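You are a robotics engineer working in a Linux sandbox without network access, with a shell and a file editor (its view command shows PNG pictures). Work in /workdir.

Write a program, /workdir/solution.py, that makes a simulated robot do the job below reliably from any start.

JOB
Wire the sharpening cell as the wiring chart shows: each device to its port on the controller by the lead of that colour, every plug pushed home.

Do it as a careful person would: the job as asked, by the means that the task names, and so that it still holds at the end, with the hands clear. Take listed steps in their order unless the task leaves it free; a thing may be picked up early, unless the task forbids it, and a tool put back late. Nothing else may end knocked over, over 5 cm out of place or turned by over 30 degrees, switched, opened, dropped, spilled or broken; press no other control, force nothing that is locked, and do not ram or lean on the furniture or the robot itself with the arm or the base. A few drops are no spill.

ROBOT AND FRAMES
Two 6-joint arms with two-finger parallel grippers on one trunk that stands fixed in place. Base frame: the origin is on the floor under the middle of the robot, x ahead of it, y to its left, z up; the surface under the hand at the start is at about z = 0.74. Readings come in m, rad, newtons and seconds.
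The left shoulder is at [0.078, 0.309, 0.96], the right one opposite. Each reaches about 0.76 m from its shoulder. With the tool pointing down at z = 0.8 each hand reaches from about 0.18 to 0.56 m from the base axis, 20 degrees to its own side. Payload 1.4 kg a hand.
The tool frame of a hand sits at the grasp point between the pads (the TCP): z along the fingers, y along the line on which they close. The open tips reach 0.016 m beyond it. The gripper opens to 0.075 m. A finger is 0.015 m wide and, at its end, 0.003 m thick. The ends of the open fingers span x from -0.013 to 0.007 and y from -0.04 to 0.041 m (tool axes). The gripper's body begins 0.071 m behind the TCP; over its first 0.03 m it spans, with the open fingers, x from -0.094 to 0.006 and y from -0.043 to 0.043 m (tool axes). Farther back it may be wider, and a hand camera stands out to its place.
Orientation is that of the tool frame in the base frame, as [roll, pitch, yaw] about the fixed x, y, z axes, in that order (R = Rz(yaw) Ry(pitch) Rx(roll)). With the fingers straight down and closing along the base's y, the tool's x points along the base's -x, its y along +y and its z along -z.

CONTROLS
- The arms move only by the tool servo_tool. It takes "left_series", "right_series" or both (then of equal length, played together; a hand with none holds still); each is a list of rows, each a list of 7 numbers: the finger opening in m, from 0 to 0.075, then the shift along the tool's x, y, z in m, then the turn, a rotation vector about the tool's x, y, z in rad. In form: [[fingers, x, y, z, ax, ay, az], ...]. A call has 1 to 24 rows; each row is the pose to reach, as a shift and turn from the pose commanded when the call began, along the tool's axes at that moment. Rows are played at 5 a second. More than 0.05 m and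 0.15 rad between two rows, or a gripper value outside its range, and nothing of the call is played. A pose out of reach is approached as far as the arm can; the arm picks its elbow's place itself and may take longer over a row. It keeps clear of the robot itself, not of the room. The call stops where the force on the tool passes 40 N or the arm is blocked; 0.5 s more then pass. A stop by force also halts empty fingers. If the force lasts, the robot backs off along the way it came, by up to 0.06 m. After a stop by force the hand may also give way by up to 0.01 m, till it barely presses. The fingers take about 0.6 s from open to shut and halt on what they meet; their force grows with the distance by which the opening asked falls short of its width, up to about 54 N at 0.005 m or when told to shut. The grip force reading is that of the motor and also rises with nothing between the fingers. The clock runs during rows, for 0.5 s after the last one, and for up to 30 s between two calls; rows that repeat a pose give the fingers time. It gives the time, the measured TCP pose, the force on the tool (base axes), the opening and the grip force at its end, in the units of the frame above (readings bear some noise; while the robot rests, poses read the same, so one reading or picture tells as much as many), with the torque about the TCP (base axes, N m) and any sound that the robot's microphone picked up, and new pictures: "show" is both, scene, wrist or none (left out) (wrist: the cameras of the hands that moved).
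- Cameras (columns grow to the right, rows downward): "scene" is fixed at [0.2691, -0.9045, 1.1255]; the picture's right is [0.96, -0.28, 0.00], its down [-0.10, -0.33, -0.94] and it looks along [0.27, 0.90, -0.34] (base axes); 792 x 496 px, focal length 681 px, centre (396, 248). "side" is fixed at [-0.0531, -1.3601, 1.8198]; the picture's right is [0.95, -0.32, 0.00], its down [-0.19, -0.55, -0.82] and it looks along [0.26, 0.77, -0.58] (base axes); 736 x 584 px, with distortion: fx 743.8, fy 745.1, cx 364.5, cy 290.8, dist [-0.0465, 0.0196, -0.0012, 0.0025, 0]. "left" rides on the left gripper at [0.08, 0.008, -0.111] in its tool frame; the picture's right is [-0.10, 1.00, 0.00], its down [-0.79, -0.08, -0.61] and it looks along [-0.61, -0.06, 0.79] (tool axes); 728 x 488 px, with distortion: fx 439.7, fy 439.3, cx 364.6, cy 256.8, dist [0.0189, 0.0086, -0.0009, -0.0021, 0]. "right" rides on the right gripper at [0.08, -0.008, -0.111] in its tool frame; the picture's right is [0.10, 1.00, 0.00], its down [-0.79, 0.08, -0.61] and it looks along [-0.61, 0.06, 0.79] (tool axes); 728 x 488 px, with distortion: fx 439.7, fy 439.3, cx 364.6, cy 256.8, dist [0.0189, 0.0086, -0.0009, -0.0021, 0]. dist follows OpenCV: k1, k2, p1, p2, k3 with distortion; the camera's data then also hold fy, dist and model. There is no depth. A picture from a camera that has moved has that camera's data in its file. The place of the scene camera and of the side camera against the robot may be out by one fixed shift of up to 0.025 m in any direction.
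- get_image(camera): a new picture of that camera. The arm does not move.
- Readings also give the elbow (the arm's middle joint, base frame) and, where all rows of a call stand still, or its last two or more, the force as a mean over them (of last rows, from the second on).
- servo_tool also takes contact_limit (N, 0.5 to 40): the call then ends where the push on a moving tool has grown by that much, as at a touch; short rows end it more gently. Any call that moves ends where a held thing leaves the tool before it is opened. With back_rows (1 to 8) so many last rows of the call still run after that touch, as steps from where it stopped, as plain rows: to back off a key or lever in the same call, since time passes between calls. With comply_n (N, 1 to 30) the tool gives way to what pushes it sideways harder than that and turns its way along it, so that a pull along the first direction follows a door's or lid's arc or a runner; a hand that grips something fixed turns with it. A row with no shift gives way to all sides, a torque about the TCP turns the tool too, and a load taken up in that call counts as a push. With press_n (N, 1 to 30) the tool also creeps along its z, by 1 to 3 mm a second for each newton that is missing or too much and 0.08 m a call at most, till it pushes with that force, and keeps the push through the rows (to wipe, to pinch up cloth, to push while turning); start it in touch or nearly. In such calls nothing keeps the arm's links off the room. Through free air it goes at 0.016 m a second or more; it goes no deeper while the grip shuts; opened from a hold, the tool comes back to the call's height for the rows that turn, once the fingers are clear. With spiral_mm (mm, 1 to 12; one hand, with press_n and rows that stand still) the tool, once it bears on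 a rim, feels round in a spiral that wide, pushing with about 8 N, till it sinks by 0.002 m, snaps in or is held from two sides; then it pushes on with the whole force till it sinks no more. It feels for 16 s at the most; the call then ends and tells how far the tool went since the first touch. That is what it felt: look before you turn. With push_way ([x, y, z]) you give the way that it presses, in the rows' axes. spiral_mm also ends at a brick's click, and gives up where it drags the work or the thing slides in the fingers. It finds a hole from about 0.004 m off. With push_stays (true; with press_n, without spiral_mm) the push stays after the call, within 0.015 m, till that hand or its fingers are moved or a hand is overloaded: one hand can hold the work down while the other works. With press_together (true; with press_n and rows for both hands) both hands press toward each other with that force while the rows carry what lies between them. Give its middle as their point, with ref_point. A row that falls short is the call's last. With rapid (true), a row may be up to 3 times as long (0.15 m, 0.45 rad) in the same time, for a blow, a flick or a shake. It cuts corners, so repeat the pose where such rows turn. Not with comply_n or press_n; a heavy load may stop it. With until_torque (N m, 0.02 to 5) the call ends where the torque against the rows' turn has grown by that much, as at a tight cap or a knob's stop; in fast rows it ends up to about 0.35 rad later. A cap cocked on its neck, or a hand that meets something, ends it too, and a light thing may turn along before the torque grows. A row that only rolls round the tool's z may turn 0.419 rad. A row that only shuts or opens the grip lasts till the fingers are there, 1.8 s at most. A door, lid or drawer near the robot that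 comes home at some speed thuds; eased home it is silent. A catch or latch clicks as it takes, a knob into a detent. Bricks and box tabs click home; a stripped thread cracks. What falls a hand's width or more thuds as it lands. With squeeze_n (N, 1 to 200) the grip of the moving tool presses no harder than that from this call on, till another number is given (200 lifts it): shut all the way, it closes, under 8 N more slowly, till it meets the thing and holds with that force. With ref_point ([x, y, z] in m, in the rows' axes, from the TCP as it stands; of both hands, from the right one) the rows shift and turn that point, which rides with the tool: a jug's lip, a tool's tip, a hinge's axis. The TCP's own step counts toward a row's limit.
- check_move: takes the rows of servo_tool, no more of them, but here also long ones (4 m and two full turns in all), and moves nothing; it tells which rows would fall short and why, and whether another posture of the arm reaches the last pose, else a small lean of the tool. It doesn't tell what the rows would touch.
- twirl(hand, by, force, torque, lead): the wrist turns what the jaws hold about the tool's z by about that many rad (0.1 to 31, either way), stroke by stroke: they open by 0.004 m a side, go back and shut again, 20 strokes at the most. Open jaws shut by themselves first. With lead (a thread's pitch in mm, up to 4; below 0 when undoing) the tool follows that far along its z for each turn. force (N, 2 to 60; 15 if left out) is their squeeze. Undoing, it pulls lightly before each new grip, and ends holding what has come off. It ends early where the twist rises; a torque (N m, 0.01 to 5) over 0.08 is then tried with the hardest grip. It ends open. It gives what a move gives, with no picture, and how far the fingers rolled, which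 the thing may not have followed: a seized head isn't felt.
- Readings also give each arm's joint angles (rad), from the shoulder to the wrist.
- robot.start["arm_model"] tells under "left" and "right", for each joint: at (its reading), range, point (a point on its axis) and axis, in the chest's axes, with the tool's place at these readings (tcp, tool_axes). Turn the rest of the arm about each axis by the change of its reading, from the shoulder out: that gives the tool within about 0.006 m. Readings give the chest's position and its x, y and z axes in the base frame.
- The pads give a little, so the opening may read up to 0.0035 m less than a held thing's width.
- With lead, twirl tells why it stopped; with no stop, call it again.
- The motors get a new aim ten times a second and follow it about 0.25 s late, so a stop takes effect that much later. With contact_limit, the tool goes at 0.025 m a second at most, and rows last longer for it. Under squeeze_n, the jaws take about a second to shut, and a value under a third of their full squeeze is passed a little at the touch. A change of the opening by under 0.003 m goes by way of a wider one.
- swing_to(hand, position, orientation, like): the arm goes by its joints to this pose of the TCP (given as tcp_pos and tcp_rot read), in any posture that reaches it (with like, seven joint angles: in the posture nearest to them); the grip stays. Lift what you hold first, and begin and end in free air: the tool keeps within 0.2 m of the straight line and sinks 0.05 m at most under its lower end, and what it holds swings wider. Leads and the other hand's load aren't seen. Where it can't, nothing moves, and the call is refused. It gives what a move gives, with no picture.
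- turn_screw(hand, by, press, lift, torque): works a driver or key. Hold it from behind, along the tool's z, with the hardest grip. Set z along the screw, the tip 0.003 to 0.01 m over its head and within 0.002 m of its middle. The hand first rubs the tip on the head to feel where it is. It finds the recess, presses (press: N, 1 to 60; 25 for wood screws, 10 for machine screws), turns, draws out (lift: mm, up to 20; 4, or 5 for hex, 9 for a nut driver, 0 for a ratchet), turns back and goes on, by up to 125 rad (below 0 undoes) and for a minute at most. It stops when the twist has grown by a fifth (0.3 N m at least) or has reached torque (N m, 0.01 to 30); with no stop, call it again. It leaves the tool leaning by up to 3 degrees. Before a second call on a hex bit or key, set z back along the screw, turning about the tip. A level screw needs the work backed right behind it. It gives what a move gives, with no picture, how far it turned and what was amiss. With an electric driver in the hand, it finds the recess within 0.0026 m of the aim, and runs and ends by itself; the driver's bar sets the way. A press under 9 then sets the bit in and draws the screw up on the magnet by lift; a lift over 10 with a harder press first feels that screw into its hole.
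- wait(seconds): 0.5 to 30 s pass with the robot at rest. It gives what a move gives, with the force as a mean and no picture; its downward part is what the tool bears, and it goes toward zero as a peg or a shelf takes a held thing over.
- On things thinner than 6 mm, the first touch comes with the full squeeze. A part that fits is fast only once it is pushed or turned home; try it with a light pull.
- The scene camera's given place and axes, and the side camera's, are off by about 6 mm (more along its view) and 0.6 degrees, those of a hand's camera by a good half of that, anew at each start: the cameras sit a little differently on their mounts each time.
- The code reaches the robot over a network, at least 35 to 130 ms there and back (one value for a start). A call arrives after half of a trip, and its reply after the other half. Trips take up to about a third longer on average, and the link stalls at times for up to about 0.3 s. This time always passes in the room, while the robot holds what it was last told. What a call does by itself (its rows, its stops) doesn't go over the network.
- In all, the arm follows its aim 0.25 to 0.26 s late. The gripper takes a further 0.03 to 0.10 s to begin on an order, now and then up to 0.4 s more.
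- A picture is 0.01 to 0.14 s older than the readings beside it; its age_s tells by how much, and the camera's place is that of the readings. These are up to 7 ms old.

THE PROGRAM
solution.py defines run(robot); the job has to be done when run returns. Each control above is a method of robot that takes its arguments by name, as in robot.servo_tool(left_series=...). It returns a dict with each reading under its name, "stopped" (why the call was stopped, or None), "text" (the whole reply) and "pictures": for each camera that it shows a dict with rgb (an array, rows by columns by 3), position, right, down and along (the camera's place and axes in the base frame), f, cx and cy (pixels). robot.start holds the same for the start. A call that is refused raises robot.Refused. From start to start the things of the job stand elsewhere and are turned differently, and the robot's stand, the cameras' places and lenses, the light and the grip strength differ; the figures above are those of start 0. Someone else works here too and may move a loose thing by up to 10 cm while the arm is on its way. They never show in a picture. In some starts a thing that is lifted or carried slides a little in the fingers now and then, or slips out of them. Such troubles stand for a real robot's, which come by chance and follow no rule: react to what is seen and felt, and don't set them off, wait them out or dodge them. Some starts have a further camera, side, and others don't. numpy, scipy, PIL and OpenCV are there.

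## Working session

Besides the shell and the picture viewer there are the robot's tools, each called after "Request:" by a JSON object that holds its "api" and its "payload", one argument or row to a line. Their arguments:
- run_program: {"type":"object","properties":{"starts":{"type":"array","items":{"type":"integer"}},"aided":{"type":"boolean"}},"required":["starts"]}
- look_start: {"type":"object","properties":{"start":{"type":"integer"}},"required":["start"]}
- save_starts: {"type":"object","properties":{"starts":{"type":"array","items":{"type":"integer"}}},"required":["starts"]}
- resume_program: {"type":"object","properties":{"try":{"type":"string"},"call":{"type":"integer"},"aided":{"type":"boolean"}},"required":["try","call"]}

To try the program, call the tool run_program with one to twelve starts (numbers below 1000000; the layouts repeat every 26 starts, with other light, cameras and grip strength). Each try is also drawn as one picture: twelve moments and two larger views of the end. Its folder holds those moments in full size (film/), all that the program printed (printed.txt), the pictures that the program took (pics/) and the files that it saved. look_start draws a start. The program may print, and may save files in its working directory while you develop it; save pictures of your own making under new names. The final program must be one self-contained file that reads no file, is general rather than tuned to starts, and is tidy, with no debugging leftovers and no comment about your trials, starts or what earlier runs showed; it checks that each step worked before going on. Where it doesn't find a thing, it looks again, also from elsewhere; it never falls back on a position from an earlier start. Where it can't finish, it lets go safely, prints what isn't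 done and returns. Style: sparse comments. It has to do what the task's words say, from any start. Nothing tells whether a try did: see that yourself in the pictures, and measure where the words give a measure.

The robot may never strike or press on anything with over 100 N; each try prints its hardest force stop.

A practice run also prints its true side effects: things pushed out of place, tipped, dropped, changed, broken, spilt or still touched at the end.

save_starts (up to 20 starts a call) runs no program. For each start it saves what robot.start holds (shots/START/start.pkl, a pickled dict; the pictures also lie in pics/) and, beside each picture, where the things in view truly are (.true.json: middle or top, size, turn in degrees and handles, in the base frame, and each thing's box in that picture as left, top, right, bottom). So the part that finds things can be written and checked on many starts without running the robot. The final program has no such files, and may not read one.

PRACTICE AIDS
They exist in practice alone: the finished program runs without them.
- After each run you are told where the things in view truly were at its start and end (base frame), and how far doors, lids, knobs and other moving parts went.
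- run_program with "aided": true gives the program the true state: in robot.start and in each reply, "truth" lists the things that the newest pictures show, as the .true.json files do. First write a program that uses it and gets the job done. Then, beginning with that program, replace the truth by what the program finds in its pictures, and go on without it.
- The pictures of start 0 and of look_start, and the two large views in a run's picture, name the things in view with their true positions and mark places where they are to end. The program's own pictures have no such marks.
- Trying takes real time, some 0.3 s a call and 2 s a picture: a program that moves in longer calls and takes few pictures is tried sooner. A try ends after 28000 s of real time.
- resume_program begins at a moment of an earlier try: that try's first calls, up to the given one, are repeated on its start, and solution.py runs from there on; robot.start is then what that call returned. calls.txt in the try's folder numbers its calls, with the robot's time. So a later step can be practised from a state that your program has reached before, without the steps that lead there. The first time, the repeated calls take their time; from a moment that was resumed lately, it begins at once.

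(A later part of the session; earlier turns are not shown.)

```bash
cd /workdir && cat src/g_find.py
```

```text
LAMP = np.array([[0.058 + 0.023 * np.cos(a), -0.2 + 0.023 * np.sin(a), z]
                 for a in np.arange(12) * np.pi / 6 for z in (0.785, 0.872)])
LABEL_STEP, LABEL_RIM = 0.0003, 20
LABEL = np.c_[tuple(grid(np.arange(-120, -6) * LABEL_STEP, np.arange(-120, 120) * LABEL_STEP, 0))].reshape(114, 240, 3)
# A loose plug: its pose, and pairs of a picture and the plug's pose in that picture's camera.
Plug = namedtuple('Plug', 'pose sights')


def lead_mask(view, colour, room):
    """The pixels of a lead's colour over the table, without the lamp and the lead's seated plugs."""
    mask = (view.tint(colour) > 0.5).astype(np.uint8)
    plugs = [CORNERS * [0.011, 0.011, 0.019] + [0, SOCKETS[name], TOP + 0.019]
             for name, seat in room.plugged.items() if seat.colour == colour]
    for body in [LAMP] * (colour != 'blue') + plugs:
        points = apply(inv(view.T) @ room.cal.row, body)
        if points[:, 2].min() > 0.02:
            mask[hull_mask(view, points) > 0] = 0
    v, u = np.nonzero(mask)
    x, y, _ = view.on_level(np.c_[u, v], TABLE).T
    mask[v, u] = (0.1 < x) & (x < room.cal.place[0] + 0.42) & (np.abs(y) < 0.7)
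    return mask


def overlaps(view, room):
    """The pairs of colours in which a picture shows the first lead lying across the second."""
    masks = {colour: cv2.morphologyEx(lead_mask(view, colour, room), cv2.MORPH_OPEN, np.ones((2, 2))) for colour in PLUGS}
    found = set()
    for upper, lower in permutations(masks, 2):
        _, _, stats, ends = cv2.connectedComponentsWithStats(cv2.dilate(masks[upper], disc(9)) & masks[lower])
        for a, b in combinations(ends[1:][stats[1:, 4] >= 4], 2):
            line = np.linspace(a, b, 11)
            if norm(a - b) < 32 and sample(masks[upper].astype(np.float32), line[4:7]).min() > 0.6:
                found.add((upper, lower))
    return found


def blobs(view, colour, room):
    """The pixels at which something of a lead's colour is as thick as a plug's body."""
    mask = lead_mask(view, colour, room)
    depth = cv2.distanceTransform(mask, cv2.DIST_L2, 5)
    v, u = np.nonzero(mask)
    thick = np.zeros(mask.shape, np.float32)
    thick[v, u] = (depth[v, u] - 0.5) * apply(inv(view.T), view.on_level(np.c_[u, v], TABLE + 0.006))[:, 2] / view.f[0]
    count, labels = cv2.connectedComponents((thick > 0.0036).astype(np.uint8))
    found = []
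    for i in range(1, count):
        v, u = np.nonzero(labels == i)
        weight = thick[v, u] - 0.0035
        if len(u) >= 8 and 0.0044 < thick[v, u].max() < 0.016:
            found.append((weight.sum() / view.scale(view.on_level([u[0], v[0]], TABLE)) ** 2,
                          np.average(np.c_[u, v], axis=0, weights=weight)))
    return [uv for _, uv in sorted(found, key=lambda blob: -blob[0])[:4]]


def crossing_point(a, uv_a, b, uv_b):
    """Where the rays through two pixels of two pictures come closest, by how much they miss, and their angle."""
    ray_a, ray_b = unit(a.rays(uv_a)), unit(b.rays(uv_b))
    normal = np.cross(ray_a, ray_b)
    depth, _, miss = np.linalg.lstsq(np.c_[ray_a, -ray_b, unit(normal)], b.T[:3, 3] - a.T[:3, 3], rcond=None)[0]
    return a.T[:3, 3] + depth * ray_a, abs(miss), norm(normal)


def cable_at_rear(view, colour, C):
    """How much more of the colour continues behind a plug's body than ahead of it, from -1 to 1."""
    half = PLUGS[colour][0]
    tint = np.maximum(cv2.dilate(view.tint(colour), disc(3)), 0.5 * view.foreign(colour))
    outline = cv2.convexHull(view.pixels(apply(C, CORNERS * half)).astype(np.float32))
    seen = []
    for way in (-1, 1):
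        uv = view.pixels(apply(C, np.outer(way * (half[2] + np.arange(0.002, 0.02, 0.0015)), EZ)))
        uv = uv[[cv2.pointPolygonTest(outline, (float(u), float(v)), True) < -2 for u, v in uv]][:6]
        seen.append(sample(tint, uv).mean() if len(uv) else 0.0)
    return float(seen[0] - seen[1])


def pointing(yaw, dip, roll=0.0):
    return turns(EZ, yaw) @ turns(EY, np.pi / 2 + dip) @ turns(EZ, roll)


def fit_loose(views, pixels, colour, centre, guess=None):
    """How well a plug fits that two pictures show at these pixels, and that plug."""
    half = PLUGS[colour][0]
    yaw, dip = grid(np.arange(24) * 15 * DEG, np.array([-50, -25, 0, 20, 40, 60, 80]) * DEG)
    along = np.r_[-half[2] - np.array([0.011, 0.007, 0.003]), np.linspace(-1, 1, 4) * (half[2] - 0.004)]
    inset = np.r_[0.001, 0.0015, 0.002, [0.004] * 4]
    spines = centre + along[:, None] * pointing(yaw, dip)[:, None, :, 2]
    misfit = 0.002 * np.abs(dip)
    for view, uv in zip(views, pixels):
        scale = view.scale(centre)
        field = outline_field(view, colour, uv, 0.04 * scale)
        outside = field(view.project(spines.reshape(-1, 3)) + uv - view.project(centre)).reshape(len(yaw), -1) / scale
        misfit += np.clip(outside + inset, 0, 0.005).sum(1)
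    starts = [] if guess is None else [guess]
    for k in np.argsort(misfit)[:25]:
        R = pointing(yaw[k], dip[k])
        if len(starts) < 3 and all(R[:, 2] @ other[:, 2] < 0.8 for other in starts):
            starts.append(R)
    shifts = [view.rays(uv) - view.rays(view.project(centre)) for view, uv in zip(views, pixels)]
    cameras = [shifted(view.T, -shift * view.f[0] / view.scale(centre)) for view, shift in zip(views, shifts)]

    def fit(P):
        P, agree, disagree = fit_plug(views, colour, P, [0.006] * 3 + [0.3] * 3, cameras, 0.003)
        rear = max(cable_at_rear(view, colour, view.fitted) for view in views)
        flat = np.exp(-(P[2, 2] ** 2 + min(P[2, 1] ** 2, P[2, 0] ** 2 + (colour == 'blue'))) / 0.15 ** 2)
        return (agree - 0.6 * disagree + 0.5 * (min(rear, 0.6) - 0.6) + 0.03 * flat,
                Plug(P, [(view, view.fitted) for view in views]))

    score, plug = max((fit(frame(R, centre)) for R in starts), key=lambda option: option[0])
    rolls = np.array([45, 90, 135] if colour == 'blue' else [30, 60]) * DEG
    rolled = [fit(plug.pose @ frame(turns(EZ, roll), np.zeros(3))) for roll in rolls if score < 0.95]
    return max([(score, plug)] + rolled, key=lambda option: option[0])


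def resting(plug, colour, room):
    """Lays a plug's pose flat if it nearly is, and on what is under it if it nearly touches that."""
    (half, pin, pin_half), P = PLUGS[colour], plug.pose
    yaw, dip = np.arctan2(P[1, 2], P[0, 2]), -np.arcsin(P[2, 2])
    if dip > 45 * DEG:
        return plug
    R = pointing(yaw, dip).T @ P[:3, :3]
    roll = np.arctan2(R[1, 0], R[0, 0])
    square = np.round(roll / (np.pi / 2)) * np.pi / 2
    P = frame(pointing(yaw, dip * (abs(dip) > 4 * DEG), roll if abs(roll - square) > 10 * DEG else square), P[:3, 3])
    lowest = min(apply(P, CORNERS * (np.array(half) - BEVEL))[:, 2].min() - BEVEL,
                 apply(P, EZ * (half[2] + pin))[2] - min(pin_half, 0.002))
    above = lowest - room.level(P[:3, 3])
    ray = P[:3, 3] - plug.sights[0][0].T[:3, 3]
    return plug._replace(pose=shifted(P, -above * ray / ray[2]) if -0.015 < above < 0.008 else P)


def find_plugs(views, colour, room, known):
    """Adds to the known plugs those that the last picture and an earlier one both show.

    Returns the places of what looks like a plug but is not yet known.
    """
    def is_new(view, uv, within):
        return all(norm(uv - view.project(plug.pose[:3, 3])) > within * view.scale(plug.pose[:3, 3]) for plug in known)

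    def open_blobs(view):
        return [uv for uv in view.blobs if is_new(view, uv, 0.016)]

    last = views[-1]
    last.blobs = blobs(last, colour, room)
    found = []
    for uv in open_blobs(last):
        pairs = [(*crossing_point(last, uv, view, other), view, other) for view in views[:-1] for other in open_blobs(view)]
        pairs = [pair for pair in pairs if pair[1] < 0.01 and pair[2] > 0.22 and TABLE - 0.025 < pair[0][2] < 0.88]
        for centre, _, _, view, other in sorted(pairs, key=lambda pair: pair[1] - 0.01 * pair[2])[:2]:
            found.append(fit_loose([last, view], [uv, other], colour, centre))
            if found[-1][0] > 0.8:
                break
    for score, plug in sorted(found, key=lambda option: -option[0]):
        say('  fit', score, plug.pose[:3, 3], plug.pose[:3, 2], plug.pose[2, :2])  #D
        if score > 0.45 and is_new(last, last.project(plug.pose[:3, 3]), 0.012):
            known.append(resting(plug, colour, room))
    return [view.on_level(uv, TABLE + 0.01) for view in views[::-1] for uv in open_blobs(view)]


def find_again(view, plug, colour, room):
    """Fits a known plug anew in a closer picture; None if it is not there any more."""
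    place = plug.pose[:3, 3]
    miss, uv = cheapest([(norm(uv - view.project(place)), uv) for uv in blobs(view, colour, room)] + [(np.inf, None)])
    if miss > 0.025 * view.scale(place):
        return None
    ray = unit(place - view.T[:3, 3])
    earlier, C = min(plug.sights, key=lambda sight: unit(place - sight[0].T[:3, 3]) @ ray)
    score, found = fit_loose([view, earlier], [uv, earlier.pixels(C[:3, 3])], colour, view.on_level(uv, place[2]),
                             plug.pose[:3, :3])
    say('  again', score, found.pose[:3, 3], found.pose[:3, 2], found.pose[2, :2])  #D
    return resting(found, colour, room) if score > 0.45 else None


def cable_end(view, colour, room, origin):
    """A place just beyond the farthest piece of a lead that a picture shows, in a list; empty if it shows none."""
    v, u = np.nonzero(cv2.morphologyEx(lead_mask(view, colour, room), cv2.MORPH_OPEN, np.ones((3, 3))))
    if len(u) < 60:
        return []
    end = max(view.on_level(np.c_[u, v], TABLE)[::5], key=lambda place: norm(place - origin))
    return [end + 0.03 * unit((end - origin) * [1, 1, 0])]


def lead_points(views, colour, room, centre):
    """The points round a centre at which three or more pictures show a lead, and none shows that it is not there."""
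    steps = np.arange(-0.18, 0.18, 0.004)
    points = np.c_[tuple(grid(centre[0] + steps, centre[1] + steps, np.arange(TABLE + 0.002, 0.88, 0.004)))]

    def near(view, mask, within):
        P = apply(inv(view.T), points)
        away = sample(cv2.distanceTransform(1 - mask.astype(np.uint8), cv2.DIST_L2, 5), view.pixels(P))
        return away < within * view.f[0] / np.maximum(P[:, 2], 0.05), view.inside(view.pixels(P))

    points = points[sum(np.logical_and(*near(view, lead_mask(view, colour, room), 0.0025)) for view in views) >= 3]
    for view in views:
        vivid, inside = near(view, view.vivid, 0.004)
        points = points[vivid | ~inside | view.covered(apply(inv(view.T), points))]
    return points


def lettering(view, hole):
    """The print on a box in front of a socket, as if seen from above, and the share of it that is in sight."""
    points = LABEL.reshape(-1, 3) + hole
    uv = view.project(points)
    coloured = sample(cv2.dilate(view.vivid.astype(np.float32), disc(7)), uv) > 0
    plain = view.inside(uv) & ~coloured & ~view.covered(apply(inv(view.T), points + 0.002 * EZ))
    grey = sample(view.grey, uv).reshape(LABEL.shape[:2])
    ink = 1 - grey / cv2.morphologyEx(grey, cv2.MORPH_CLOSE, disc(13))
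    return (ink * plain.reshape(ink.shape)).astype(np.float32), plain.mean()


def note_labels(view, room):
    """Keeps the sharpest picture of the print by each open socket."""
    marks = view.marks()
    pairs = match_marks(marks, apply(room.cal.row, MARKS), 0.004)
    for i, j in pairs[pairs[:, 0] < len(SOCKETS)]:
        name, hole = list(SOCKETS)[i], view.on_level(marks[j, :2], TOP)
        ink, seen = lettering(view, hole)
        worth = view.scale(hole) * seen ** 4 * -unit(hole - view.T[:3, 3])[2]
        if worth > room.labels.get(name, (0.3 * view.scale(hole),))[0]:
            room.labels[name] = worth, ink[LABEL_RIM:-LABEL_RIM, LABEL_RIM:-LABEL_RIM]


def by_label(view, socket, room):
    """Where a picture has a socket, by the print in front of it; None if that is not made out."""
    if socket not in room.labels:
        return None
    hole = room.cal.socket(socket)
    match = cv2.matchTemplate(lettering(view, hole)[0], room.labels[socket][1], cv2.TM_CCOEFF_NORMED)
    at = np.array(np.unravel_index(match.argmax(), match.shape))
    say('  label', socket, match.max(), (at - LABEL_RIM) * LABEL_STEP * 1e3)  #D
    return hole + np.r_[(at - LABEL_RIM) * LABEL_STEP, 0] if match.max() > 0.5 else None


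def seat_gap(view, socket, room):
    """How high a picture shows a plug above its socket, and the weight of that; no weight if it is not upright there."""
    seat, hole = room.plugged[socket], by_label(view, socket, room)
    spread = 0.0006 if hole is not None else 0.0018
    hole = room.cal.socket(socket) if hole is None else hole
    home = shifted(seated(room.cal, socket, *seat), hole - room.cal.socket(socket))
    P, agree, disagree = fit_plug([view], seat.colour, home, [0.004, 0.004, 0.001, 0.12, 0.12, 0.3])
    ray = unit(apply(P, EZ * PLUGS[seat.colour][0][2]) - view.T[:3, 3])
    height, _, miss = np.linalg.solve(np.c_[EZ, -ray, unit(np.cross(EZ, ray))], view.T[:3, 3] - hole)
    say('stands', socket, 'height', height * 1e3, 'miss', miss * 1e3, 'slant', np.arccos(-ray[2]) / DEG, 'tilt', np.arccos(-P[2, 2]) / DEG, agree, disagree, truthof(view, P, seat.colour))  #D
    upright = agree - 0.6 * disagree > 0.45 and -P[2, 2] > np.cos(11 * DEG) and abs(miss) < 0.004 and height > -0.005
    return height, upright / spread ** 2


def is_home(readings, last):
    """Whether heights with their weights put a plug down on its box; the last look decides a doubt in its favour."""
    heights, weights = np.transpose(readings)
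    if not weights.any():
        return False
    spread = weights.sum() ** -0.5
    return np.average(heights, weights=weights) < (0.0012 + spread if last else 0.0018 - spread)


def clutter(plug, colour, points):
    """For many sets of points near a loose plug: the share at which the pictures show a cable or another plug."""
    local = apply(inv(plug.pose), points.reshape(-1, 3))
    maybe, seen = np.ones(len(local)), np.zeros(len(local))
    for view, C in plug.sights:
        uv = view.pixels(apply(C, local))
        hidden = np.maximum(sample(silhouette(view, colour, C, 0.0008), uv), ~view.inside(uv))
        filled = sample(view.vivid.astype(np.float32), uv) * (1 - hidden)
        maybe, seen = maybe * np.maximum(filled, hidden), np.maximum(seen, filled)
    return (maybe * seen).reshape(points.shape[:-1]).mean(-1)


def overlain(plug, colours, points):
    """For many sets of points near a loose plug: the share at which the pictures show a lead of one of some colours."""
    local, hits = apply(inv(plug.pose), points), np.zeros(points.shape[:-1])
    for colour in colours:
        hits += np.prod([sample(cv2.dilate(view.tint(colour), disc(5)), view.pixels(apply(C, local)))
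                         for view, C in plug.sights], axis=0)
    return hits.mean(-1)


def in_jaws(view, colour, room):
    """Whether a picture of a held plug shows another lead's cable at the fingertips."""
    x, way, z = grid((0.006,), (-1, 1), (0.018, -0.02))
    corners = np.vstack([apply(inv(view.mount), np.c_[x, way * (0.0115 - 0.25 * z), z]),
                         apply(view.fitted, CORNERS * PLUGS[colour][0])])
    jaws, count = hull_mask(view, corners), 0
    for other in room.laid(colour):
        mask = cv2.morphologyEx((view.tint(other) > 0.5).astype(np.uint8), cv2.MORPH_OPEN, disc(7))
        count += (jaws & thinner(mask, 19)).sum()
    if count: say('in jaws', count)  #D
    return count > 150
```

```bash
cd /workdir && cat src/x_dev.py | head -100; cat l.py; cat ev.py; python3 ev.py 039 | sed -E 's/ \| [0-9]+ \+[a-z]:[A-Za-z0-9]+/ +/g' | cut -c1-1500
```

```text
import pickle, time, sys, traceback
TIMES={}
np.set_printoptions(precision=3,suppress=True,linewidth=200)
NUM=[0]; LOG=[]
def show(v): return (255*np.clip(v.rgb*.75,0,1)**.8).astype(np.uint8)
def fmt(a):
    if isinstance(a,(float,np.floating)): return '%.4g'%a if abs(a)<.1 else '%.2f'%a
    if isinstance(a,np.ndarray) and a.dtype.kind=='f': return '('+' '.join(('%.3f' if np.abs(a).max()<1.001 else '%.1f')%x for x in a.ravel())+')'
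    return str(a)
def say(*a):
    t=CALLS[0] if 'CALLS' in globals() else 0
    with open('log.txt','a') as f: f.write('%4d '%t+' '.join(fmt(x) for x in a)+'\n')
def gripinfo(H):
    phi,s=grip_of(H); R=turns(-EY,phi)@H[:3,:3]; off=(PAD-H[:3,3])@np.cross(EY,H[:3,2])
    return '[phi %.1f psi %.0f s %.1f off %.1f y %.1f]'%(phi/DEG,np.arctan2(R[1,0],R[0,0])/DEG,s*1e3,off*1e3,H[1,3]*1e3)
def draw_plug(im,v,colour,C,col=(255,0,255)):
    half,pin,_=PLUGS[colour]
    p,n,rad=plug_outline(v,colour,C); P=apply(C,p); uv=v.pixels(P)+n*(rad*v.f[0]/P[:,2])[:,None]
    for u in np.vstack([uv,v.pixels(apply(C,[[0,0,half[2]+pin]]))]):
        if v.inside(u,1): im[int(round(u[1])),int(round(u[0]))]=col
    return im
def crop(im,u,r=90,k=2):
    return cv2.resize(cv2.getRectSubPix(im,(2*r,2*r),(float(round(u[0]))+.5,float(round(u[1]))+.5)),None,fx=k,fy=k,interpolation=cv2.INTER_NEAREST)
def put(n,im): cv2.imwrite(n+'.jpg',im[...,::-1],[1,93])
def dump(tag,views,colour,Cs=None,marks=()):
    n='d%04d_%s'%(CALLS[0],tag)
    with open('views.pkl','ab') as f: pickle.dump((tag,colour,Cs,[{k:getattr(v,k,None) for k in ('call','hand','T','tool','mount','fitted','q','way','hands')} for v in (views if isinstance(views,list) else [views])]),f)
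    if Cs is not None:
        im=show(views)
        for C in Cs:
            try: draw_plug(im,views,colour,C)
            except Exception: pass
        return put(n,im)
    o=[]
    for v in views if isinstance(views,list) else [views]:
        im=show(v)
        try:
            draw_plug(im,v,colour,v.fitted)
            for m in marks:
                u=np.round(v.project(m)).astype(int)
                if v.inside(u,1): im[u[1],u[0]]=(0,255,255)
            o.append(crop(im,np.clip(v.project(marks[0])+[0,30] if len(marks) else v.pixels(v.fitted[:3,3]),90,v.size-90)))
        except Exception: o.append(cv2.resize(im,(360,360)))
    put(n,np.hstack(o))
UP={}; VERBOSE=[0]; TRUTH=[None]; CALLS=[0]
def truthof(view,P,colour):
    T=TRUTH[0]
    if not T: return ''
    T=[t for t in (T['things'] if isinstance(T,dict) else T) if t['name']==colour+' plug']
    if not T: return ''
    half,pin,_=PLUGS[colour]; c=apply(P,[0,0,pin/2-.005])
    t=min(T,key=lambda t:norm(t['centre']-c))
    return 'TRUE %s tilt %s yaw %s'%(fmt((c-t['centre'])*1e3),t.get('tilt'),t.get('yaw'))
def truths(colour):
    T=TRUTH[0]
    if not T: return ''
    return 'TRUE '+' '.join('%s t%s y%s z%s'%(t['centre'],t.get('tilt'),t.get('yaw'),t.get('foot_top_z')) for t in (T['things'] if isinstance(T,dict) else T) if t['name']==colour+' plug')
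T0=time.time()
class Spy:
    def __init__(s,robot): s.r=robot; s.start=robot.start; s.Refused=robot.Refused
    def __getattr__(s,n):
        def f(**k):
            t0=time.time()
            try: r=getattr(s.r,n)(**k)
            except s.Refused as e: say('   ! REFUSED',n,str(e)[:150]); raise
            CALLS[0]+=1; TIMES[n]=round(TIMES.get(n,0)+time.time()-t0,1); TIMES['cpu']=round(time.process_time()); TIMES['sim']=r.get('time_s'); TIMES['wall']=round(time.time()-T0)
            if r.get('truth'):
                TRUTH[0]=T=r['truth']
                for t in (T['things'] if isinstance(T,dict) else T):
                    if t['name'].endswith(' plug') and t.get('tilt',90)<15 and .78<t['centre'][2]<.789:
                        key=(t['name'][0],min(UP,key=lambda k:abs(k[1]-t['centre'][1])+(k[0]!=t['name'][0]),default=(0,9))[1])
                        if key not in UP or abs(key[1]-t['centre'][1])>.01: key=(t['name'][0],t['centre'][1])
                        now=round((t['centre'][2]-(.782 if key[0] in 'yg' else .784))*1e3)
                        if UP.get(key)!=now: say('  UP',key[0],key[1],now,'tilt',t.get('tilt'))
                        UP[key]=now
            ex={a[:22]:str(b)[:110] for a,b in r.items() if 'out of reach' in a or 'sound' in a or 'heard' in a or 'micro' in a}
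            if ex or r.get('stopped'): say('   !',n,r.get('stopped'),ex)
            return r
        return f
def job_save(job,name=None,**kw):
    rs=[a.robot for a in job.arms]
    for a in job.arms: a.robot=None; a.reply={k:v for k,v in a.reply.items() if k!='pictures'}
    d=lambda o:{k:v for k,v in o.__dict__.items()}
    S=dict(cal={k:v for k,v in d(job.cal).items() if k!='chains'},chains={h:d(c) for h,c in job.cal.chains.items()},room=dict(labels=job.room.labels,tried=job.room.tried,anchor=job.room.anchor,bow=job.room.bow,plugged={k:tuple(v) for k,v in job.room.plugged.items()}),
        arms=[{k:v for k,v in d(a).items() if k not in('chain','cal','room','other')} for a in job.arms],job={k:v for k,v in d(job).items() if k not in('cal','room','arms','robot')},calls=CALLS[0],kw=kw)
    pickle.dump(S,open(name or 's%04d.pkl'%CALLS[0],'wb'))
    for a,r in zip(job.arms,rs): a.robot=r
def job_load(robot,name):
    S=pickle.load(open(name,'rb'))
    def mk(C,d): o=C.__new__(C); o.__dict__.update(d); return o
    job=mk(Job,S['job']); job.robot=robot; job.cal=mk(Calibration,S['cal']); job.cal.chains={h:mk(Chain,c) for h,c in S['chains'].items()}
    job.room=mk(Room,{'anchor':None,'bow':None,'popped':False,'labels':{},**S['room']}); job.room.cal=job.cal; job.room.plugged={k:Seat(*v) for k,v in job.room.plugged.items()}; job.arms=[mk(Arm,{'load':np.zeros(6),**a}) for a in S['arms']]
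    for a,b in zip(job.arms,job.arms[::-1]): a.robot,a.chain,a.cal,a.room,a.other=robot,job.cal.chains[a.hand],job.cal,job.room,b
    CALLS[0]=S['calls']; return job,S['kw']
import sys,re
run,a,b=sys.argv[1],int(sys.argv[2]),int(sys.argv[3]); skip=sys.argv[4] if len(sys.argv)>4 else '^$'
for l in open(f'/workdir/runs/{run}/log.txt'):
    if a<=int(l.split()[0])<=b and not re.search(skip,l): print(l.rstrip()[:190])
import sys,re,glob
# ev.py RUN [starts]: one line per event
pat=re.compile(r'SETBACK|RAKE|FOLD|RETAKE|REINSERT|ATTEMPT|DONE|NOT SEATED|END|recover|!.*(block|force|REFUSED|reach|left the)|lay down|shift|order')
for d in sorted(glob.glob('/workdir/runs/%s_start*'%sys.argv[1]),key=lambda d:int(d.split('start')[-1])):
    if len(sys.argv)>2 and d.split('start')[-1] not in sys.argv[2:]: continue
    o=[]
    for l in open(d+'/log.txt'):
        if not pat.search(l): continue
        w=l.split(); t=' '.join(w[1:])
        if w[1]=='DONE': t='+'+w[2][0]+':'+w[3]
        elif w[1]=='END': t='END '+re.search(r"'wall': \d+",l).group(0)
        elif w[1]=='order': t=''.join(x[0] for x in re.findall(r"'(\w+)'",l)[:4])
        elif w[1]=='shift': t='TOW'
        elif w[1]=='lay': t='lay'
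        else: t=re.sub(r'SETBACK (\w)\w+',r'X\1',t); t=re.sub(r'\b(the|plug|red|green|blue|yellow|servo_tool) ?','',t)[:60].replace('{}','')
        o.append(w[0]+' '+t.strip())
    print(d.split('/')[-1]+':',' | '.join(o))
039_start38: 35 gybr + + + + + + + + | 804 END 'wall': 1882
039_start39: 35 ygbr + + + + + | 607 ATTEMPT failed is held badly for its socket + + | 753 Xr lies badly for hands | 765 TOW | 801 ! stopped in row 9 (left hand): force on tool passed its lim | 803 ATTEMPT failed left arm was stopped on its way | 806 ! stopped in row 5 (left hand): force on tool passed its lim | 808 ATTEMPT failed left arm was stopped on its way | 813 Xr lies badly for hands | 826 TOW | 826 Xr cable is out of reach | 839 TOW | 839 Xr cable is out of reach | 869 Xr no loose is in sight | 880 TOW | 903 Xr right arm cannot reach a pose | 917 TOW | 949 Xr is no longer where it was | 967 NOT SEATED CAM | 967 NOT SEATED MOTOR | 989 Xb is not between fingers | 989 lay + | 1153 ! None {'left hand out of reach': "row 13 (row 13: arm would | 1155 ATTEMPT failed left arm was stopped on its way | 1158 ! None {'left hand out of reach': "row 10 (row 10: arm would | 1160 ATTEMPT failed left arm was stopped on its way | 1169 ! None {'left hand out of reach': "row 3 (row 3: arm would m | 1171 ATTEMPT failed left arm was stopped on its way | 1175 ! None {'left hand out of reach': "row 8 (row 8: arm would m | 1176 ! REFUSED swing_to it found no way re; nothing moved | 1177 ATTEMPT failed left arm was stopped on its way | 1182 ! None {'left hand out of reach': "row 15 (row 15: arm would | 1184 ATTEMPT failed left arm was stopped on its way | 1188 ! REFUSED swing_to it found no way re; nothing moved | 1189 ATTEMPT failed right arm was stopped on its way | 1193 Xr no loose is in s
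039_start40: 35 ygbr + | 137 Xy is not between fingers + + + + + + + | 786 END 'wall': 2000
039_start41: 35 bygr + + + + + + + | 641 ! REFUSED swing_to it found no way re; nothing moved | 643 ! REFUSED swing_to it found no way re; nothing moved | 643 ! REFUSED swing_to it found no way re; nothing moved | 643 ! REFUSED swing_to it found no way re; nothing moved | 643 ! REFUSED swing_to it found no way re; nothing moved | 644 Xr right arm was stopped on its way | 645 lay + | 780 ! None {'left hand out of reach': "row 6 (row 6: arm would m | 782 ATTEMPT failed left arm was stopped on its way | 791 NOT SEATED MOTOR | 799 ATTEMPT failed right arm was stopped on its way | 810 Xr lies badly for hands | 822 TOW + | 920 ! None {'left hand out of reach': "row 14 (row 14: arm would | 922 ATTEMPT failed left arm was stopped on its way | 934 END 'wall': 2209
039_start42: 35 gybr + | 178 ATTEMPT failed something holds back | 275 ATTEMPT failed did not go into lamp | 379 ATTEMPT failed did not go into lamp | 381 Xg does not go into lamp | 381 lay + + + + + + + | 998 END 'wall': 2381
039_start43: 35 brgy + | 125 Xb is no longer where it was | 163 RETAKE fingers caught more than + + | 379 RETAKE fingers caught more than + + + | 642 Xy is no longer where it was | 671 Xy another cable is caught with | 704 Xy fingers do not get down to | 717 TOW + | 824 Xy right arm cannot reach a pose | 856 RETAKE is not seen in fingers | 857 Xy is not seen in fingers | 857 lay + | 948 NOT SEATED CAM + | 1026 END 'wall': 2602
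039_start44: 35 gybr + + + + | 403 Xb lies badly for hands | 416 TOW + | 538 Xb lies badly for hands | 551 TOW | 649 ! None {'left hand out of reach': "row 1 (row 1: arm would m | 670 ! None {'left hand out of reach': "row 2 (row 2: arm would m | 714 ! None {'left hand out of reach': "row 1 (row 1: arm would m | 718 ATTEMPT failed did not go into camera | 749 ! None {'left hand out of reach': "row 2 (row 2: arm would m | 805 ! None {'left hand out of reach': "row 2 (row 2: arm would m | 809 ATTEMPT failed did not go into camera | 840 ! None {'left hand out of reach': "row 2 (row 2: arm would m | 862 ! None {'left hand out of reach': "row 1 (row 1: arm would m | 883 ! None {'left hand out of reach': "row 1 (row 1: arm would m | 901 ! None {'left hand out of reach': "row 2 (row 2: arm would m | 905 ATTEMPT failed did not go into camera | 907 Xb does not go into camera | 907 lay | 930 Xb is no longer where it was | 943 TOW | 975 Xb hands cannot pass | 975 lay | 997 Xb is no longer where it was | 1021 Xb is no longer where it was | 1036 TOW | 1044 ! stopped in row 14 (left hand): force on tool passed its li | 1046 Xb left arm was stopped on its way + + | 1299 RETAKE fingers caught more than | 1317 RETAKE fingers caught more than | 1334 RETAKE fingers caught more than | 1339 Xb hands cannot pass | 1339 lay | 1392 RETAKE fingers caught more than | 1431 RETAKE fingers caught more than + | 1522 END 'wall': 3768
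039_start45: 35 bygr | 112 ! stopped in row 3 (right hand): force on tool passed its li + + + + + + + + | 774 NOT SEATED MOTOR | 814 RAKE (1.000 0.027 0.000) -4.49 0.045 + | 874 END 'wall': 2174
039_start46: 35 ygbr + + | 227 RETAKE left arm cannot reach a pose + + | 423 RAKE (-0.803 0.596 0.000) -4.49 0.045 + | 504 Xb hands cannot pass | 504 lay | 546 ! REFUSED swing_to it found no way re; nothing moved | 547 RETAKE right arm was stopped on its way | 549 ! REFUSED swing_to it found no way re; nothing moved | 551 ! REFUSED swing_to it found no way re; nothing moved | 551 ! REFUSED swing_to it found no way re; nothing moved | 552 Xb right arm was stopped on its way | 554 ! REFUSED swing_to it found no way re; nothing moved | 556 ! REFUSED swing_to it found no way re; nothing moved | 557 in recover: right arm was stopped on its way | 558 ! REFUSED swing_to it found no way re; nothing moved | 561 ! REFUSED swing_to it found no way re; nothing moved | 563 ! REFUSED swing_to it found no way re; nothing moved | 564 in recover: right arm was stopped on its way | 565 ! REFUSED swing_to it found no way re; nothing moved | 565 ! REFUSED swing_to it found no way re; nothing moved | 568 ! REFUSED swing_to it found no way re; nothing moved | 570 ! REFUSED swing_to it found no way re; nothing moved | 571 in recover: right arm was stopped on its way | 572 ! REFUSED swing_to it found no way re; nothing moved | 575 ! REFUSED swing_to it found no way re; nothing moved | 575 ! REFUSED swing_to it found no way re; nothing moved | 577 ! REFUSED swing_to it found no way re; nothing moved | 578 in recover: right arm was stopped on its way | 579 ! REFUSED swing_to it found no way re; nothin
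039_start47: 35 gybr + + + + + | 479 Xb lies badly for hands | 494 TOW + + + | 783 END 'wall': 1982
039_start56: 39 gbyr | 88 RAKE (-0.936 -0.352 0.000) -4.50 0.045 + | 147 ! None {'left hand out of reach': 'row 8 (row 8: arm would m | 149 RETAKE left arm was stopped on its way + + + + + + + | 805 END 'wall': 1985
039_start61: 35 gybr + + + + + + + | 685 Xr lies badly for hands | 700 TOW + | 825 END 'wall': 2046
```

```bash
cd /workdir && python3 l.py 039_start41 770 795 'hole|label' ; echo; python3 l.py 039_start43 930 950 'hole|label'; echo; python3 l.py 039_start45 755 776 'hole|label'; echo; grep -h "UP " runs/039_start41/log.txt | tail -8; echo; grep -h "UP b" runs/039_start43/log.txt; echo; grep -h "UP r" runs/039_start45/log.txt
```

```text
 770   UP r -0.35 1 tilt 11
 771    ! servo_tool None {'heard': 'snap'}
 774 push 4:-2.3 8:-3.7 11:-4.4 14:-5.3 17:-7.7 20:-8.7 relaxed -7.47 True TRUE (-8.6 -2.6 3.5) tilt 12 yaw 0.0
 774 DONE red relay
 780    ! servo_tool None {'left hand out of reach': "row 6 (row 6: the arm would meet the robot's body; short by 0.023 m and 0.017 rad)"}
 782 ATTEMPT failed the left arm was stopped on its way
 785 stands camera height 0.22 miss -1.23 slant 59.53 tilt 3.70 0.76 0.01389 TRUE (-3.7 -1.0 -1.8) tilt 4 yaw 180.0
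 785 stands sensor height -0.66 miss -0.26 slant 53.36 tilt 4.77 0.83 0 TRUE (-4.6 -2.0 -0.4) tilt 0 yaw 50.0
 787 stands CAM height -0.65 miss -0.24 slant 50.28 tilt 3.58 0.84 0.08571 TRUE (-4.2 -0.6 -0.7) tilt 0 yaw -179.0
 787 stands 2 height 0.58 miss -0.19 slant 48.25 tilt 1.52 0.72 0 TRUE (-3.2 -0.6 -0.4) tilt 1 yaw -39.0
 787 stands 3 height 0.89 miss -0.12 slant 48.43 tilt 1.01 0.74 0 TRUE (-2.9 -0.4 -0.4) tilt 0 yaw -140.0
 787 stands MOTOR height -1.647e-14 miss 3.154e-15 slant 50.94 tilt 0 0 0.73 TRUE (-102.0 95.7 30.0) tilt 67 yaw 154.0
 789 stands MOTOR height -0.15 miss 2.54 slant 49.72 tilt 0.15 0 0.54 TRUE (-100.8 96.2 30.0) tilt 67 yaw 154.0
 791 stands MOTOR height 1.279e-14 miss -1.014e-14 slant 43.24 tilt 0 0 0.72 TRUE (-103.0 96.5 30.0) tilt 67 yaw 154.0
 791 NOT SEATED MOTOR

 930   UP y 0.12 6 tilt 2
 931   UP y 0.12 2 tilt 2
 932   UP y 0.12 0 tilt 2
 932    ! servo_tool None {'heard': 'snap'}
 935 push 4:-6.5 8:-12.2 11:-15.1 relaxed -12.53 True TRUE (7.2 1.6 -0.8) tilt 2 yaw 19.0
 935 DONE yellow sensor
 942 stands camera height 1.00 miss -0.58 slant 53.01 tilt 3.68 0.91 0 TRUE (7.4 1.3 -0.7) tilt 1 yaw 180.0
 942 stands sensor height 0.45 miss 0.21 slant 50.33 tilt 3.48 0.84 0 TRUE (7.6 1.3 -0.4) tilt 1 yaw 19.0
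 944 stands CAM height 5.20 miss -1.35 slant 52.94 tilt 10.41 0.92 0.05634 TRUE (8.7 1.3 -2.1) tilt 12 yaw 180.0
 944 stands 2 height 0.09767 miss -0.54 slant 49.70 tilt 3.61 0.84 0 TRUE (7.0 -0.0 -0.3) tilt 1 yaw -16.0
 944 stands 3 height 0.60 miss -0.22 slant 49.50 tilt 2.45 0.82 0 TRUE (7.4 0.4 -0.4) tilt 1 yaw 73.0
 944 stands MOTOR height 1.33 miss -0.81 slant 51.40 tilt 2.06 0.79 0 TRUE (7.6 -0.6 0.2) tilt 1 yaw -41.0
 946 stands CAM height 4.03 miss -2.42 slant 63.99 tilt 11.56 0.89 0.05333 TRUE (10.1 3.6 -1.8) tilt 12 yaw 180.0
 946 stands MOTOR height 0.40 miss -1.12 slant 53.11 tilt 3.59 0.85 0 TRUE (8.9 0.5 0.1) tilt 1 yaw -41.0
 948 stands CAM height 5.12 miss 1.15 slant 51.54 tilt 8.05 0.91 0.04412 TRUE (8.2 -0.1 -2.3) tilt 12 yaw 180.0
 948 NOT SEATED CAM
 950 stands lamp height 0.66 miss -0.05937 slant 50.47 tilt 1.27 0.82 0 TRUE (7.2 0.1 -0.4) tilt 1 yaw -88.0
 950 stands relay height 0.79 miss -0.35 slant 49.87 tilt 1.58 0.82 0 TRUE (7.1 -1.0 0.1) tilt 1 yaw 89.0

 755   UP r -0.35 4 tilt 0
 756   UP r -0.35 0 tilt 0
 756    ! servo_tool None {'heard': 'snap'}
 759 push 4:-3.2 8:-5.0 11:-9.9 relaxed -8.18 True TRUE (-9.2 0.8 1.6) tilt 0 yaw -180.0
 759 DONE red relay
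 767 stands camera height 0.40 miss -1.93 slant 49.54 tilt 2.81 0.85 0.05085 TRUE (-6.8 1.1 -1.8) tilt 2 yaw -179.0
 767 stands sensor height -0.05553 miss 0.34 slant 50.13 tilt 2.38 0.74 0.01389 TRUE (-7.1 1.3 -0.5) tilt 0 yaw -151.0
 769 stands CAM height 0.94 miss -0.69 slant 51.24 tilt 4.57 0.96 0.02941 TRUE (-5.6 1.5 -1.6) tilt 4 yaw -178.0
 769 stands 2 height -0.59 miss -0.08225 slant 49.11 tilt 5.38 0.85 0.02778 TRUE (-6.2 2.4 -0.3) tilt 1 yaw -140.0
 769 stands 3 height 0.28 miss -0.52 slant 49.43 tilt 2.13 0.80 0 TRUE (-5.8 2.1 -0.4) tilt 1 yaw -121.0
 769 stands MOTOR height 3.27 miss -0.02486 slant 52.47 tilt 5.88 0.97 0 TRUE (-2.7 0.3 -2.5) tilt 4 yaw -103.0
 771 stands MOTOR height 2.13 miss 0.72 slant 50.78 tilt 8.91 0.88 0.06944 TRUE (-6.2 -1.5 -2.5) tilt 4 yaw -103.0
 774 stands MOTOR height 3.38 miss -0.25 slant 54.52 tilt 6.83 1.00 0 TRUE (-0.9 3.7 -2.4) tilt 4 yaw -103.0
 774 NOT SEATED MOTOR

 506   UP g -0.23 -1 tilt 0
 584   UP r -0.14 4 tilt 2
 585   UP r -0.14 0 tilt 2
 675   UP g -0.23 0 tilt 0
 768   UP r -0.35 4 tilt 11
 770   UP r -0.35 1 tilt 11
 911   UP r -0.14 4 tilt 2
 912   UP r -0.14 0 tilt 2

 109   UP b 0.025 4 tilt 3
 110   UP b 0.025 0 tilt 3
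 116   UP b 0.025 2 tilt 14
 230   UP b 0.24 4 tilt 1
 231   UP b 0.24 0 tilt 2
1003   UP b 0.025 4 tilt 2
1004   UP b 0.025 0 tilt 2

 646   UP r -0.14 4 tilt 5
 647   UP r -0.14 2 tilt 5
 648   UP r -0.14 0 tilt 5
 652   UP r -0.14 2 tilt 4
 753   UP r -0.14 3 tilt 4
 755   UP r -0.35 4 tilt 0
 756   UP r -0.35 0 tilt 0
 797   UP r -0.14 2 tilt 6
 855   UP r -0.14 0 tilt 1
```

```bash
cd /workdir && python3 l.py 039_start41 600 648 'hole|label|option|overlain|fit' | cut -c1-230; echo; python3 l.py 039_start46 490 600 'hole|label|option|overlain|fit|REFUSED' | cut -c1-210; sed -n 630,650p runs/039_start41/calls.txt | cut -c1-200; cat dev.py
```

```text
 600 find red 1 right ['(0.534 -0.289 0.749)'] 1 TRUE [0.355, -0.135, 0.784] t1 y-41.0 z[0.76, 0.807] [0.541, -0.288, 0.749] t90 y21.0 z[0.74, 0.758]
 600 plan red relay 11.11 (0.534 -0.289 0.749) (0.384 -0.920 -0.081) right rear
 600 aim 4.69 [phi 85.0 psi -150 s -7.5 off -0.0 y -0.0] skew -9.849e-16 tilt 0.08217 q2 1.29
 602   again 1.00 (0.535 -0.291 0.748) (0.376 -0.926 -0.022) (-0.886 0.464)
 602 aim 4.77 [phi 90.0 psi -150 s -7.5 off 0.0 y 0.0] skew 2.079e-15 tilt 2.35 q2 1.20
 608 low (0.849 -0.700 -0.229) 1.00 0 TRUE (-4.9 -3.3 -1.1) tilt 90 yaw 21.0
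 614 touch (-1.1 -0.4 -0.4) load (0.0 0.0 -5.2 3.3 0.0 0.0)
 615 shut right [phi 89.0 psi -150 s -7.4 off -0.4 y -1.2] 0.0164 None
 617 in hand right [phi 89.0 psi -135 s -7.4 off -0.4 y 0.0] -> [phi 91.3 psi -135 s -7.0 off 0.7 y 0.1] 0.80 0.0164 TRUE (-4.7 -3.2 -1.9) tilt 90 yaw 21.0
 617 meet right 2.77 (0.396 -0.246 0.950) (-0.680 -0.721 -0.131) [phi -105.0 psi 0 s 11.5 off 0.0 y 0.0] q2 1.93 1.32
 620 in hand right [phi 91.3 psi -135 s -7.0 off 0.7 y 0.1] -> [phi 91.2 psi -135 s -6.5 off 0.4 y 0.1] 0.75 0.0163 TRUE (-3.0 -0.8 0.2) tilt 80 yaw -37.0
 625 take (1.9 -3.5 0.2) 11.77 0.52 0.01493 TRUE (-1.1 1.5 -1.8) tilt 80 yaw -38.0
 628 take (0.6 0.8 1.1) 4.30 0.45 0 TRUE (-0.7 1.4 -1.3) tilt 80 yaw -37.0
 633 at (0.100 -0.665 0.407) giver moved 0.16 load (0.000 0.000 0.000 0.000 0.000 0.000)
 634 squeeze 10 -0.80
 635 squeeze 200 -1.50
 637    ! servo_tool None {'right hand out of reac': 'row 2 (row 2: the arm would meet the other arm; short by 0.004 m and 0.0 rad)'}
 640    ! servo_tool None {'right hand out of reac': 'row 1 (row 1: the arm would meet the other arm; short by 0.018 m and 0.017 rad)'}
 641    ! REFUSED swing_to it found no way there; nothing moved
 643    ! servo_tool None {'right hand out of reac': 'row 2 (row 2: the arm would meet the other arm; short by 0.007 m and 0.035 rad)'}
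 643    ! REFUSED swing_to it found no way there; nothing moved
 643    ! REFUSED swing_to it found no way there; nothing moved
 643    ! REFUSED swing_to it found no way there; nothing moved
 643    ! REFUSED swing_to it found no way there; nothing moved
 644 SETBACK red the right arm was stopped on its way
 645 lay down (0.492 -0.104 0.780) 2.88

 495 low (-1.2 -1.7 -0.7) 1.00 0 TRUE (-11.2 -2.3 -1.1) tilt 81 yaw -105.0
 501 touch (0.345 -0.760 0.111) load (0.0 0.0 -1.5 0.9 0.0 0.0)
 502 shut left [phi 113.7 psi -105 s 10.0 off 2.4 y 0.1] 0.0091 None
 504 in hand left [phi 113.7 psi -90 s 10.0 off 2.4 y 0.0] -> [phi 113.3 psi -90 s 10.3 off 1.7 y -0.2] 0.82 0.0091 TRUE (-10.0 -2.2 -0.7) tilt 82 yaw -165.0
 504 SETBACK blue the hands cannot pass the blue plug
 504 lay down (0.535 0.090 0.758) 0.49
 511    ! servo_tool None {'heard': 'thud'}
 515 find blue 0 left [] 2 TRUE [0.405, 0.125, 0.784] t1 y-178.0 z[0.761, 0.807] [0.503, 0.056, 0.748] t90 y-18.0 z[0.74, 0.757]
 517 find blue 1 left ['(0.491 0.053 0.749)'] 1 TRUE [0.405, 0.125, 0.784] t1 y-178.0 z[0.761, 0.807] [0.503, 0.056, 0.748] t90 y-18.0 z[0.74, 0.757]
 517 plan blue camera 14.11 (0.491 0.053 0.749) (0.428 0.904 0.000) left rear
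 517 aim 3.98 [phi 100.0 psi -90 s -7.0 off -0.0 y 0.0] skew 8.285e-17 tilt 0 q2 1.06
 520   again 0.90 (0.491 0.053 0.747) (0.418 0.908 -0.011) (0.017 1.000)
 520 aim 4.00 [phi 100.0 psi -90 s -7.0 off -0.0 y -0.0] skew 1.308e-15 tilt 0 q2 1.05
 528 low (-0.8 7.1 -1.0) 1.00 0 TRUE (-10.9 -1.9 -1.5) tilt 92 yaw 82.0
 537 touch (-1.1 0.5 -1.9) load (0.000 0.000 -0.721 0.000 0.000 0.000)
 538 shut left [phi 99.9 psi -90 s -6.5 off -2.0 y 1.1] 0.0091 None
 540 in hand left [phi 99.9 psi -90 s -6.5 off -2.0 y 0.0] -> [phi 99.5 psi -90 s -8.4 off -0.4 y -0.2] 0.91 0.0091 TRUE (-10.4 -2.7 -3.1) tilt 91 yaw 134.0
 540 meet left 3.65 (0.381 0.186 0.949) (-0.470 0.841 -0.270) [phi -105.0 psi 180 s 11.0 off -0.0 y 0.0] q2 1.54 1.27
 543 in hand: slid? 0.56 [phi 99.5 psi -90 s -8.5 off -0.3 y -0.2]
 543 in hand left [phi 99.5 psi -90 s -8.4 off -0.4 y -0.2] -> [phi 99.4 psi -90 s -13.3 off -4.0 y 0.3] 0.72 0.0091 TRUE (-7.6 4.0 2.1) tilt 75 yaw -112.0
 546    ! servo_tool None {'right hand out of reac': 'row 2 (row 2: the arm would meet the other arm; short by 0.011 m and 0.052 rad)'}
 547 RETAKE the right arm was stopped on its way
 549    ! servo_tool None {'right hand out of reac': 'row 1 (row 1: the arm would meet the other arm; short by 0.016 m and 0.035 rad)'}
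 551    ! servo_tool None {'right hand out of reac': 'row 2 (row 2: the arm would meet the other arm; short by 0.003 m and 0.017 rad)'}
 552 SETBACK blue the right arm was stopped on its way
 554    ! servo_tool None {'right hand out of reac': 'row 1 (row 1: the arm would meet the other arm; short by 0.021 m and 0.017 rad)'}
 556    ! servo_tool None {'right hand out of reac': 'row 1 (row 1: the arm would meet the other arm; short by 0.003 m and 0.017 rad)'}
 557 in recover: the right arm was stopped on its way
 558    ! servo_tool None {'right hand out of reac': 'row 1 (row 1: the arm would meet the other arm; short by 0.026 m and 0.035 rad)'}
 561    ! servo_tool None {'right hand out of reac': 'row 1 (row 1: the arm would meet the other arm; short by 0.027 m and 0.035 rad)'}
 563    ! servo_tool None {'right hand out of reac': 'row 3 (row 3: the arm would meet the other arm; short by 0.019 m and 0.122 rad)'}
 564 in recover: the right arm was stopped on its way
 565    ! servo_tool None {'right hand out of reac': 'row 1 (row 1: the arm would meet the other arm; short by 0.026 m and 0.035 rad)'}
 568    ! servo_tool None {'right hand out of reac': 'row 1 (row 1: the arm would meet the other arm; short by 0.022 m and 0.035 rad)'}
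 570    ! servo_tool None {'right hand out of reac': 'row 1 (row 1: the arm would meet the other arm; short by 0.003 m and 0.017 rad)'}
 571 in recover: the right arm was stopped on its way
 572    ! servo_tool None {'right hand out of reac': 'row 1 (row 1: the arm would meet the other arm; short by 0.026 m and 0.035 rad)'}
 575    ! servo_tool None {'right hand out of reac': 'row 1 (row 1: the arm would meet the other arm; short by 0.027 m and 0.035 rad)'}
 577    ! servo_tool None {'right hand out of reac': 'row 1 (row 1: the arm would meet the other arm; short by 0.008 m and 0.035 rad)'}
 578 in recover: the right arm was stopped on its way
 579    ! servo_tool None {'right hand out of reac': 'row 1 (row 1: the arm would meet the other arm; short by 0.024 m and 0.035 rad)'}
 580 lay down (0.535 0.090 0.762) 0.67
 581    ! servo_tool None {'left hand out of reach': 'row 1 (row 1: the arm would meet the other arm; short by 0.025 m and 0.087 rad)'}
 582 in recover: the left arm was stopped on its way
 583 lay down (0.535 0.090 0.762) 0.67
 584    ! servo_tool None {'left hand out of reach': 'row 1 (row 1: the arm would meet the other arm; short by 0.014 m and 0.052 rad)'}
 586 in recover: the left arm was stopped on its way
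 587 lay down (0.535 0.090 0.762) 0.67
 588    ! servo_tool None {'left hand out of reach': 'row 2 (row 2: the arm would meet the other arm; short by 0.018 m and 0.052 rad)'}
 590 in recover: the left arm was stopped on its way
 591    ! servo_tool None {'left hand out of reach': 'row 2 (row 2: the arm would meet the other arm; short by 0.01 m and 0.0 rad)'}
 598 find blue 0 right [] 0 TRUE [0.405, 0.126, 0.784] t2 y-178.0 z[0.761, 0.808] [0.297, 0.36, 1.026] t75 y-1.0 z[1.011, 1.04]
630 894.5 s servo_tool
631 895.5 s servo_tool
632 896.5 s servo_tool
633 897.5 s servo_tool
634 900.2 s servo_tool
635 902.0 s servo_tool
636 903.4 s servo_tool
637 904.3 s servo_tool
638 905.1 s swing_to
639 905.9 s swing_to
640 906.7 s servo_tool
641 907.4 s swing_to
642 908.3 s swing_to
643 909.3 s servo_tool
644 910.4 s swing_to
645 913.0 s servo_tool
646 916.8 s servo_tool
647 919.2 s servo_tool
648 920.8 s servo_tool
649 922.1 s servo_tool
650 923.7 s servo_tool
import glob,json,time
from mont import *
for f in sorted(glob.glob('/workdir/src/[a-w]_*.py')): exec(compile(open(f).read(),f,'exec'))
say=lambda *a:None
np.set_printoptions(precision=4,suppress=True,linewidth=170)
def truth(s):
    T={}
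    for c in ['scene','right','left','side']:
        for t in json.load(open(f'/workdir/shots/{s}/pics/000_{c}.true.json'))['things']:
            if 'plug' in t['name']: T[(t['name'].split()[0],tuple(t['centre']))]=t
    return T
def show(v): return (255*np.clip(v.rgb*.75,0,1)**.8).astype(np.uint8)
def meas(r,h): return frame(Rot.from_euler('xyz',r[h+'_tcp_rot']).as_matrix(),r[h+'_tcp_pos'])
from PIL import Image
def dumps(run,tags=None):
    out=[]
    with open(f'/workdir/runs/{run}/views.pkl','rb') as f:
        while True:
            try: d=pickle.load(f)
            except EOFError: break
            if tags is None or d[0] in tags: out.append(d)
    return out
def view_of(run,d):
    calls=[int(l.split()[0]) for l in open(f'/workdir/runs/{run}/calls.txt') if 'get_image' in l]
    files=sorted((f for f in glob.glob(f'/workdir/runs/{run}/pics/*.png') if '/000_' not in f),key=lambda f:int(f.split('/')[-1].split('_')[0]))
    n=files[len(files)-len(calls)+calls.index(d['call'])][:-4]
    p=json.load(open(n+'.json')); p['rgb']=np.array(Image.open(n+'.png').convert('RGB'))
    v=View(p); v.__dict__.update(d); return v
def wrap(a): return (a+np.pi)%(2*np.pi)-np.pi
def lying(colour, place, yaw, level=TABLE):
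    along = np.array([np.cos(yaw), np.sin(yaw), 0])
    return frame(np.c_[EZ, np.cross(along, EZ), along], [place[0], place[1], level + PLUGS[colour][0][0]])


import pickle
def state(run,call):
    f=[f for f in sorted(glob.glob(f'/workdir/runs/{run}/s*.pkl')) if int(f[-8:-4])<=call][-1]
    ns=dict(globals()); exec(open('/workdir/src/x_dev.py').read(),ns)
    return ns['job_load'](None,f)[0]
def view_at(run,call):
    for d in dumps(run):
        for v in d[3]:
            if v['call']==call: return view_of(run,v)
def draw_plug(im,v,colour,C,col=(255,0,255)):
    half,pin,_=PLUGS[colour]
    p,n,rad=plug_outline(v,colour,C); P=apply(C,p); uv=v.pixels(P)+n*(rad*v.f[0]/P[:,2])[:,None]
    for u in np.vstack([uv,v.pixels(apply(C,[[0,0,half[2]+pin]]))]):
        if v.inside(u,1): im[int(round(u[1])),int(round(u[0]))]=col
    return im
def crop(im,u,r=90,k=2):
    return cv2.resize(cv2.getRectSubPix(im,(2*r,2*r),(float(round(u[0]))+.5,float(round(u[1]))+.5)),None,fx=k,fy=k,interpolation=cv2.INTER_NEAREST)
def grey3(m): return np.repeat((np.clip(m,0,1)*255).astype(np.uint8)[...,None],3,2)
_view_at=view_at
def view_at(run,call):
    v=_view_at(run,call)
    if v is not None: v.blocks=state(run,max(call,60)).room.blocks(False)
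    return v
```

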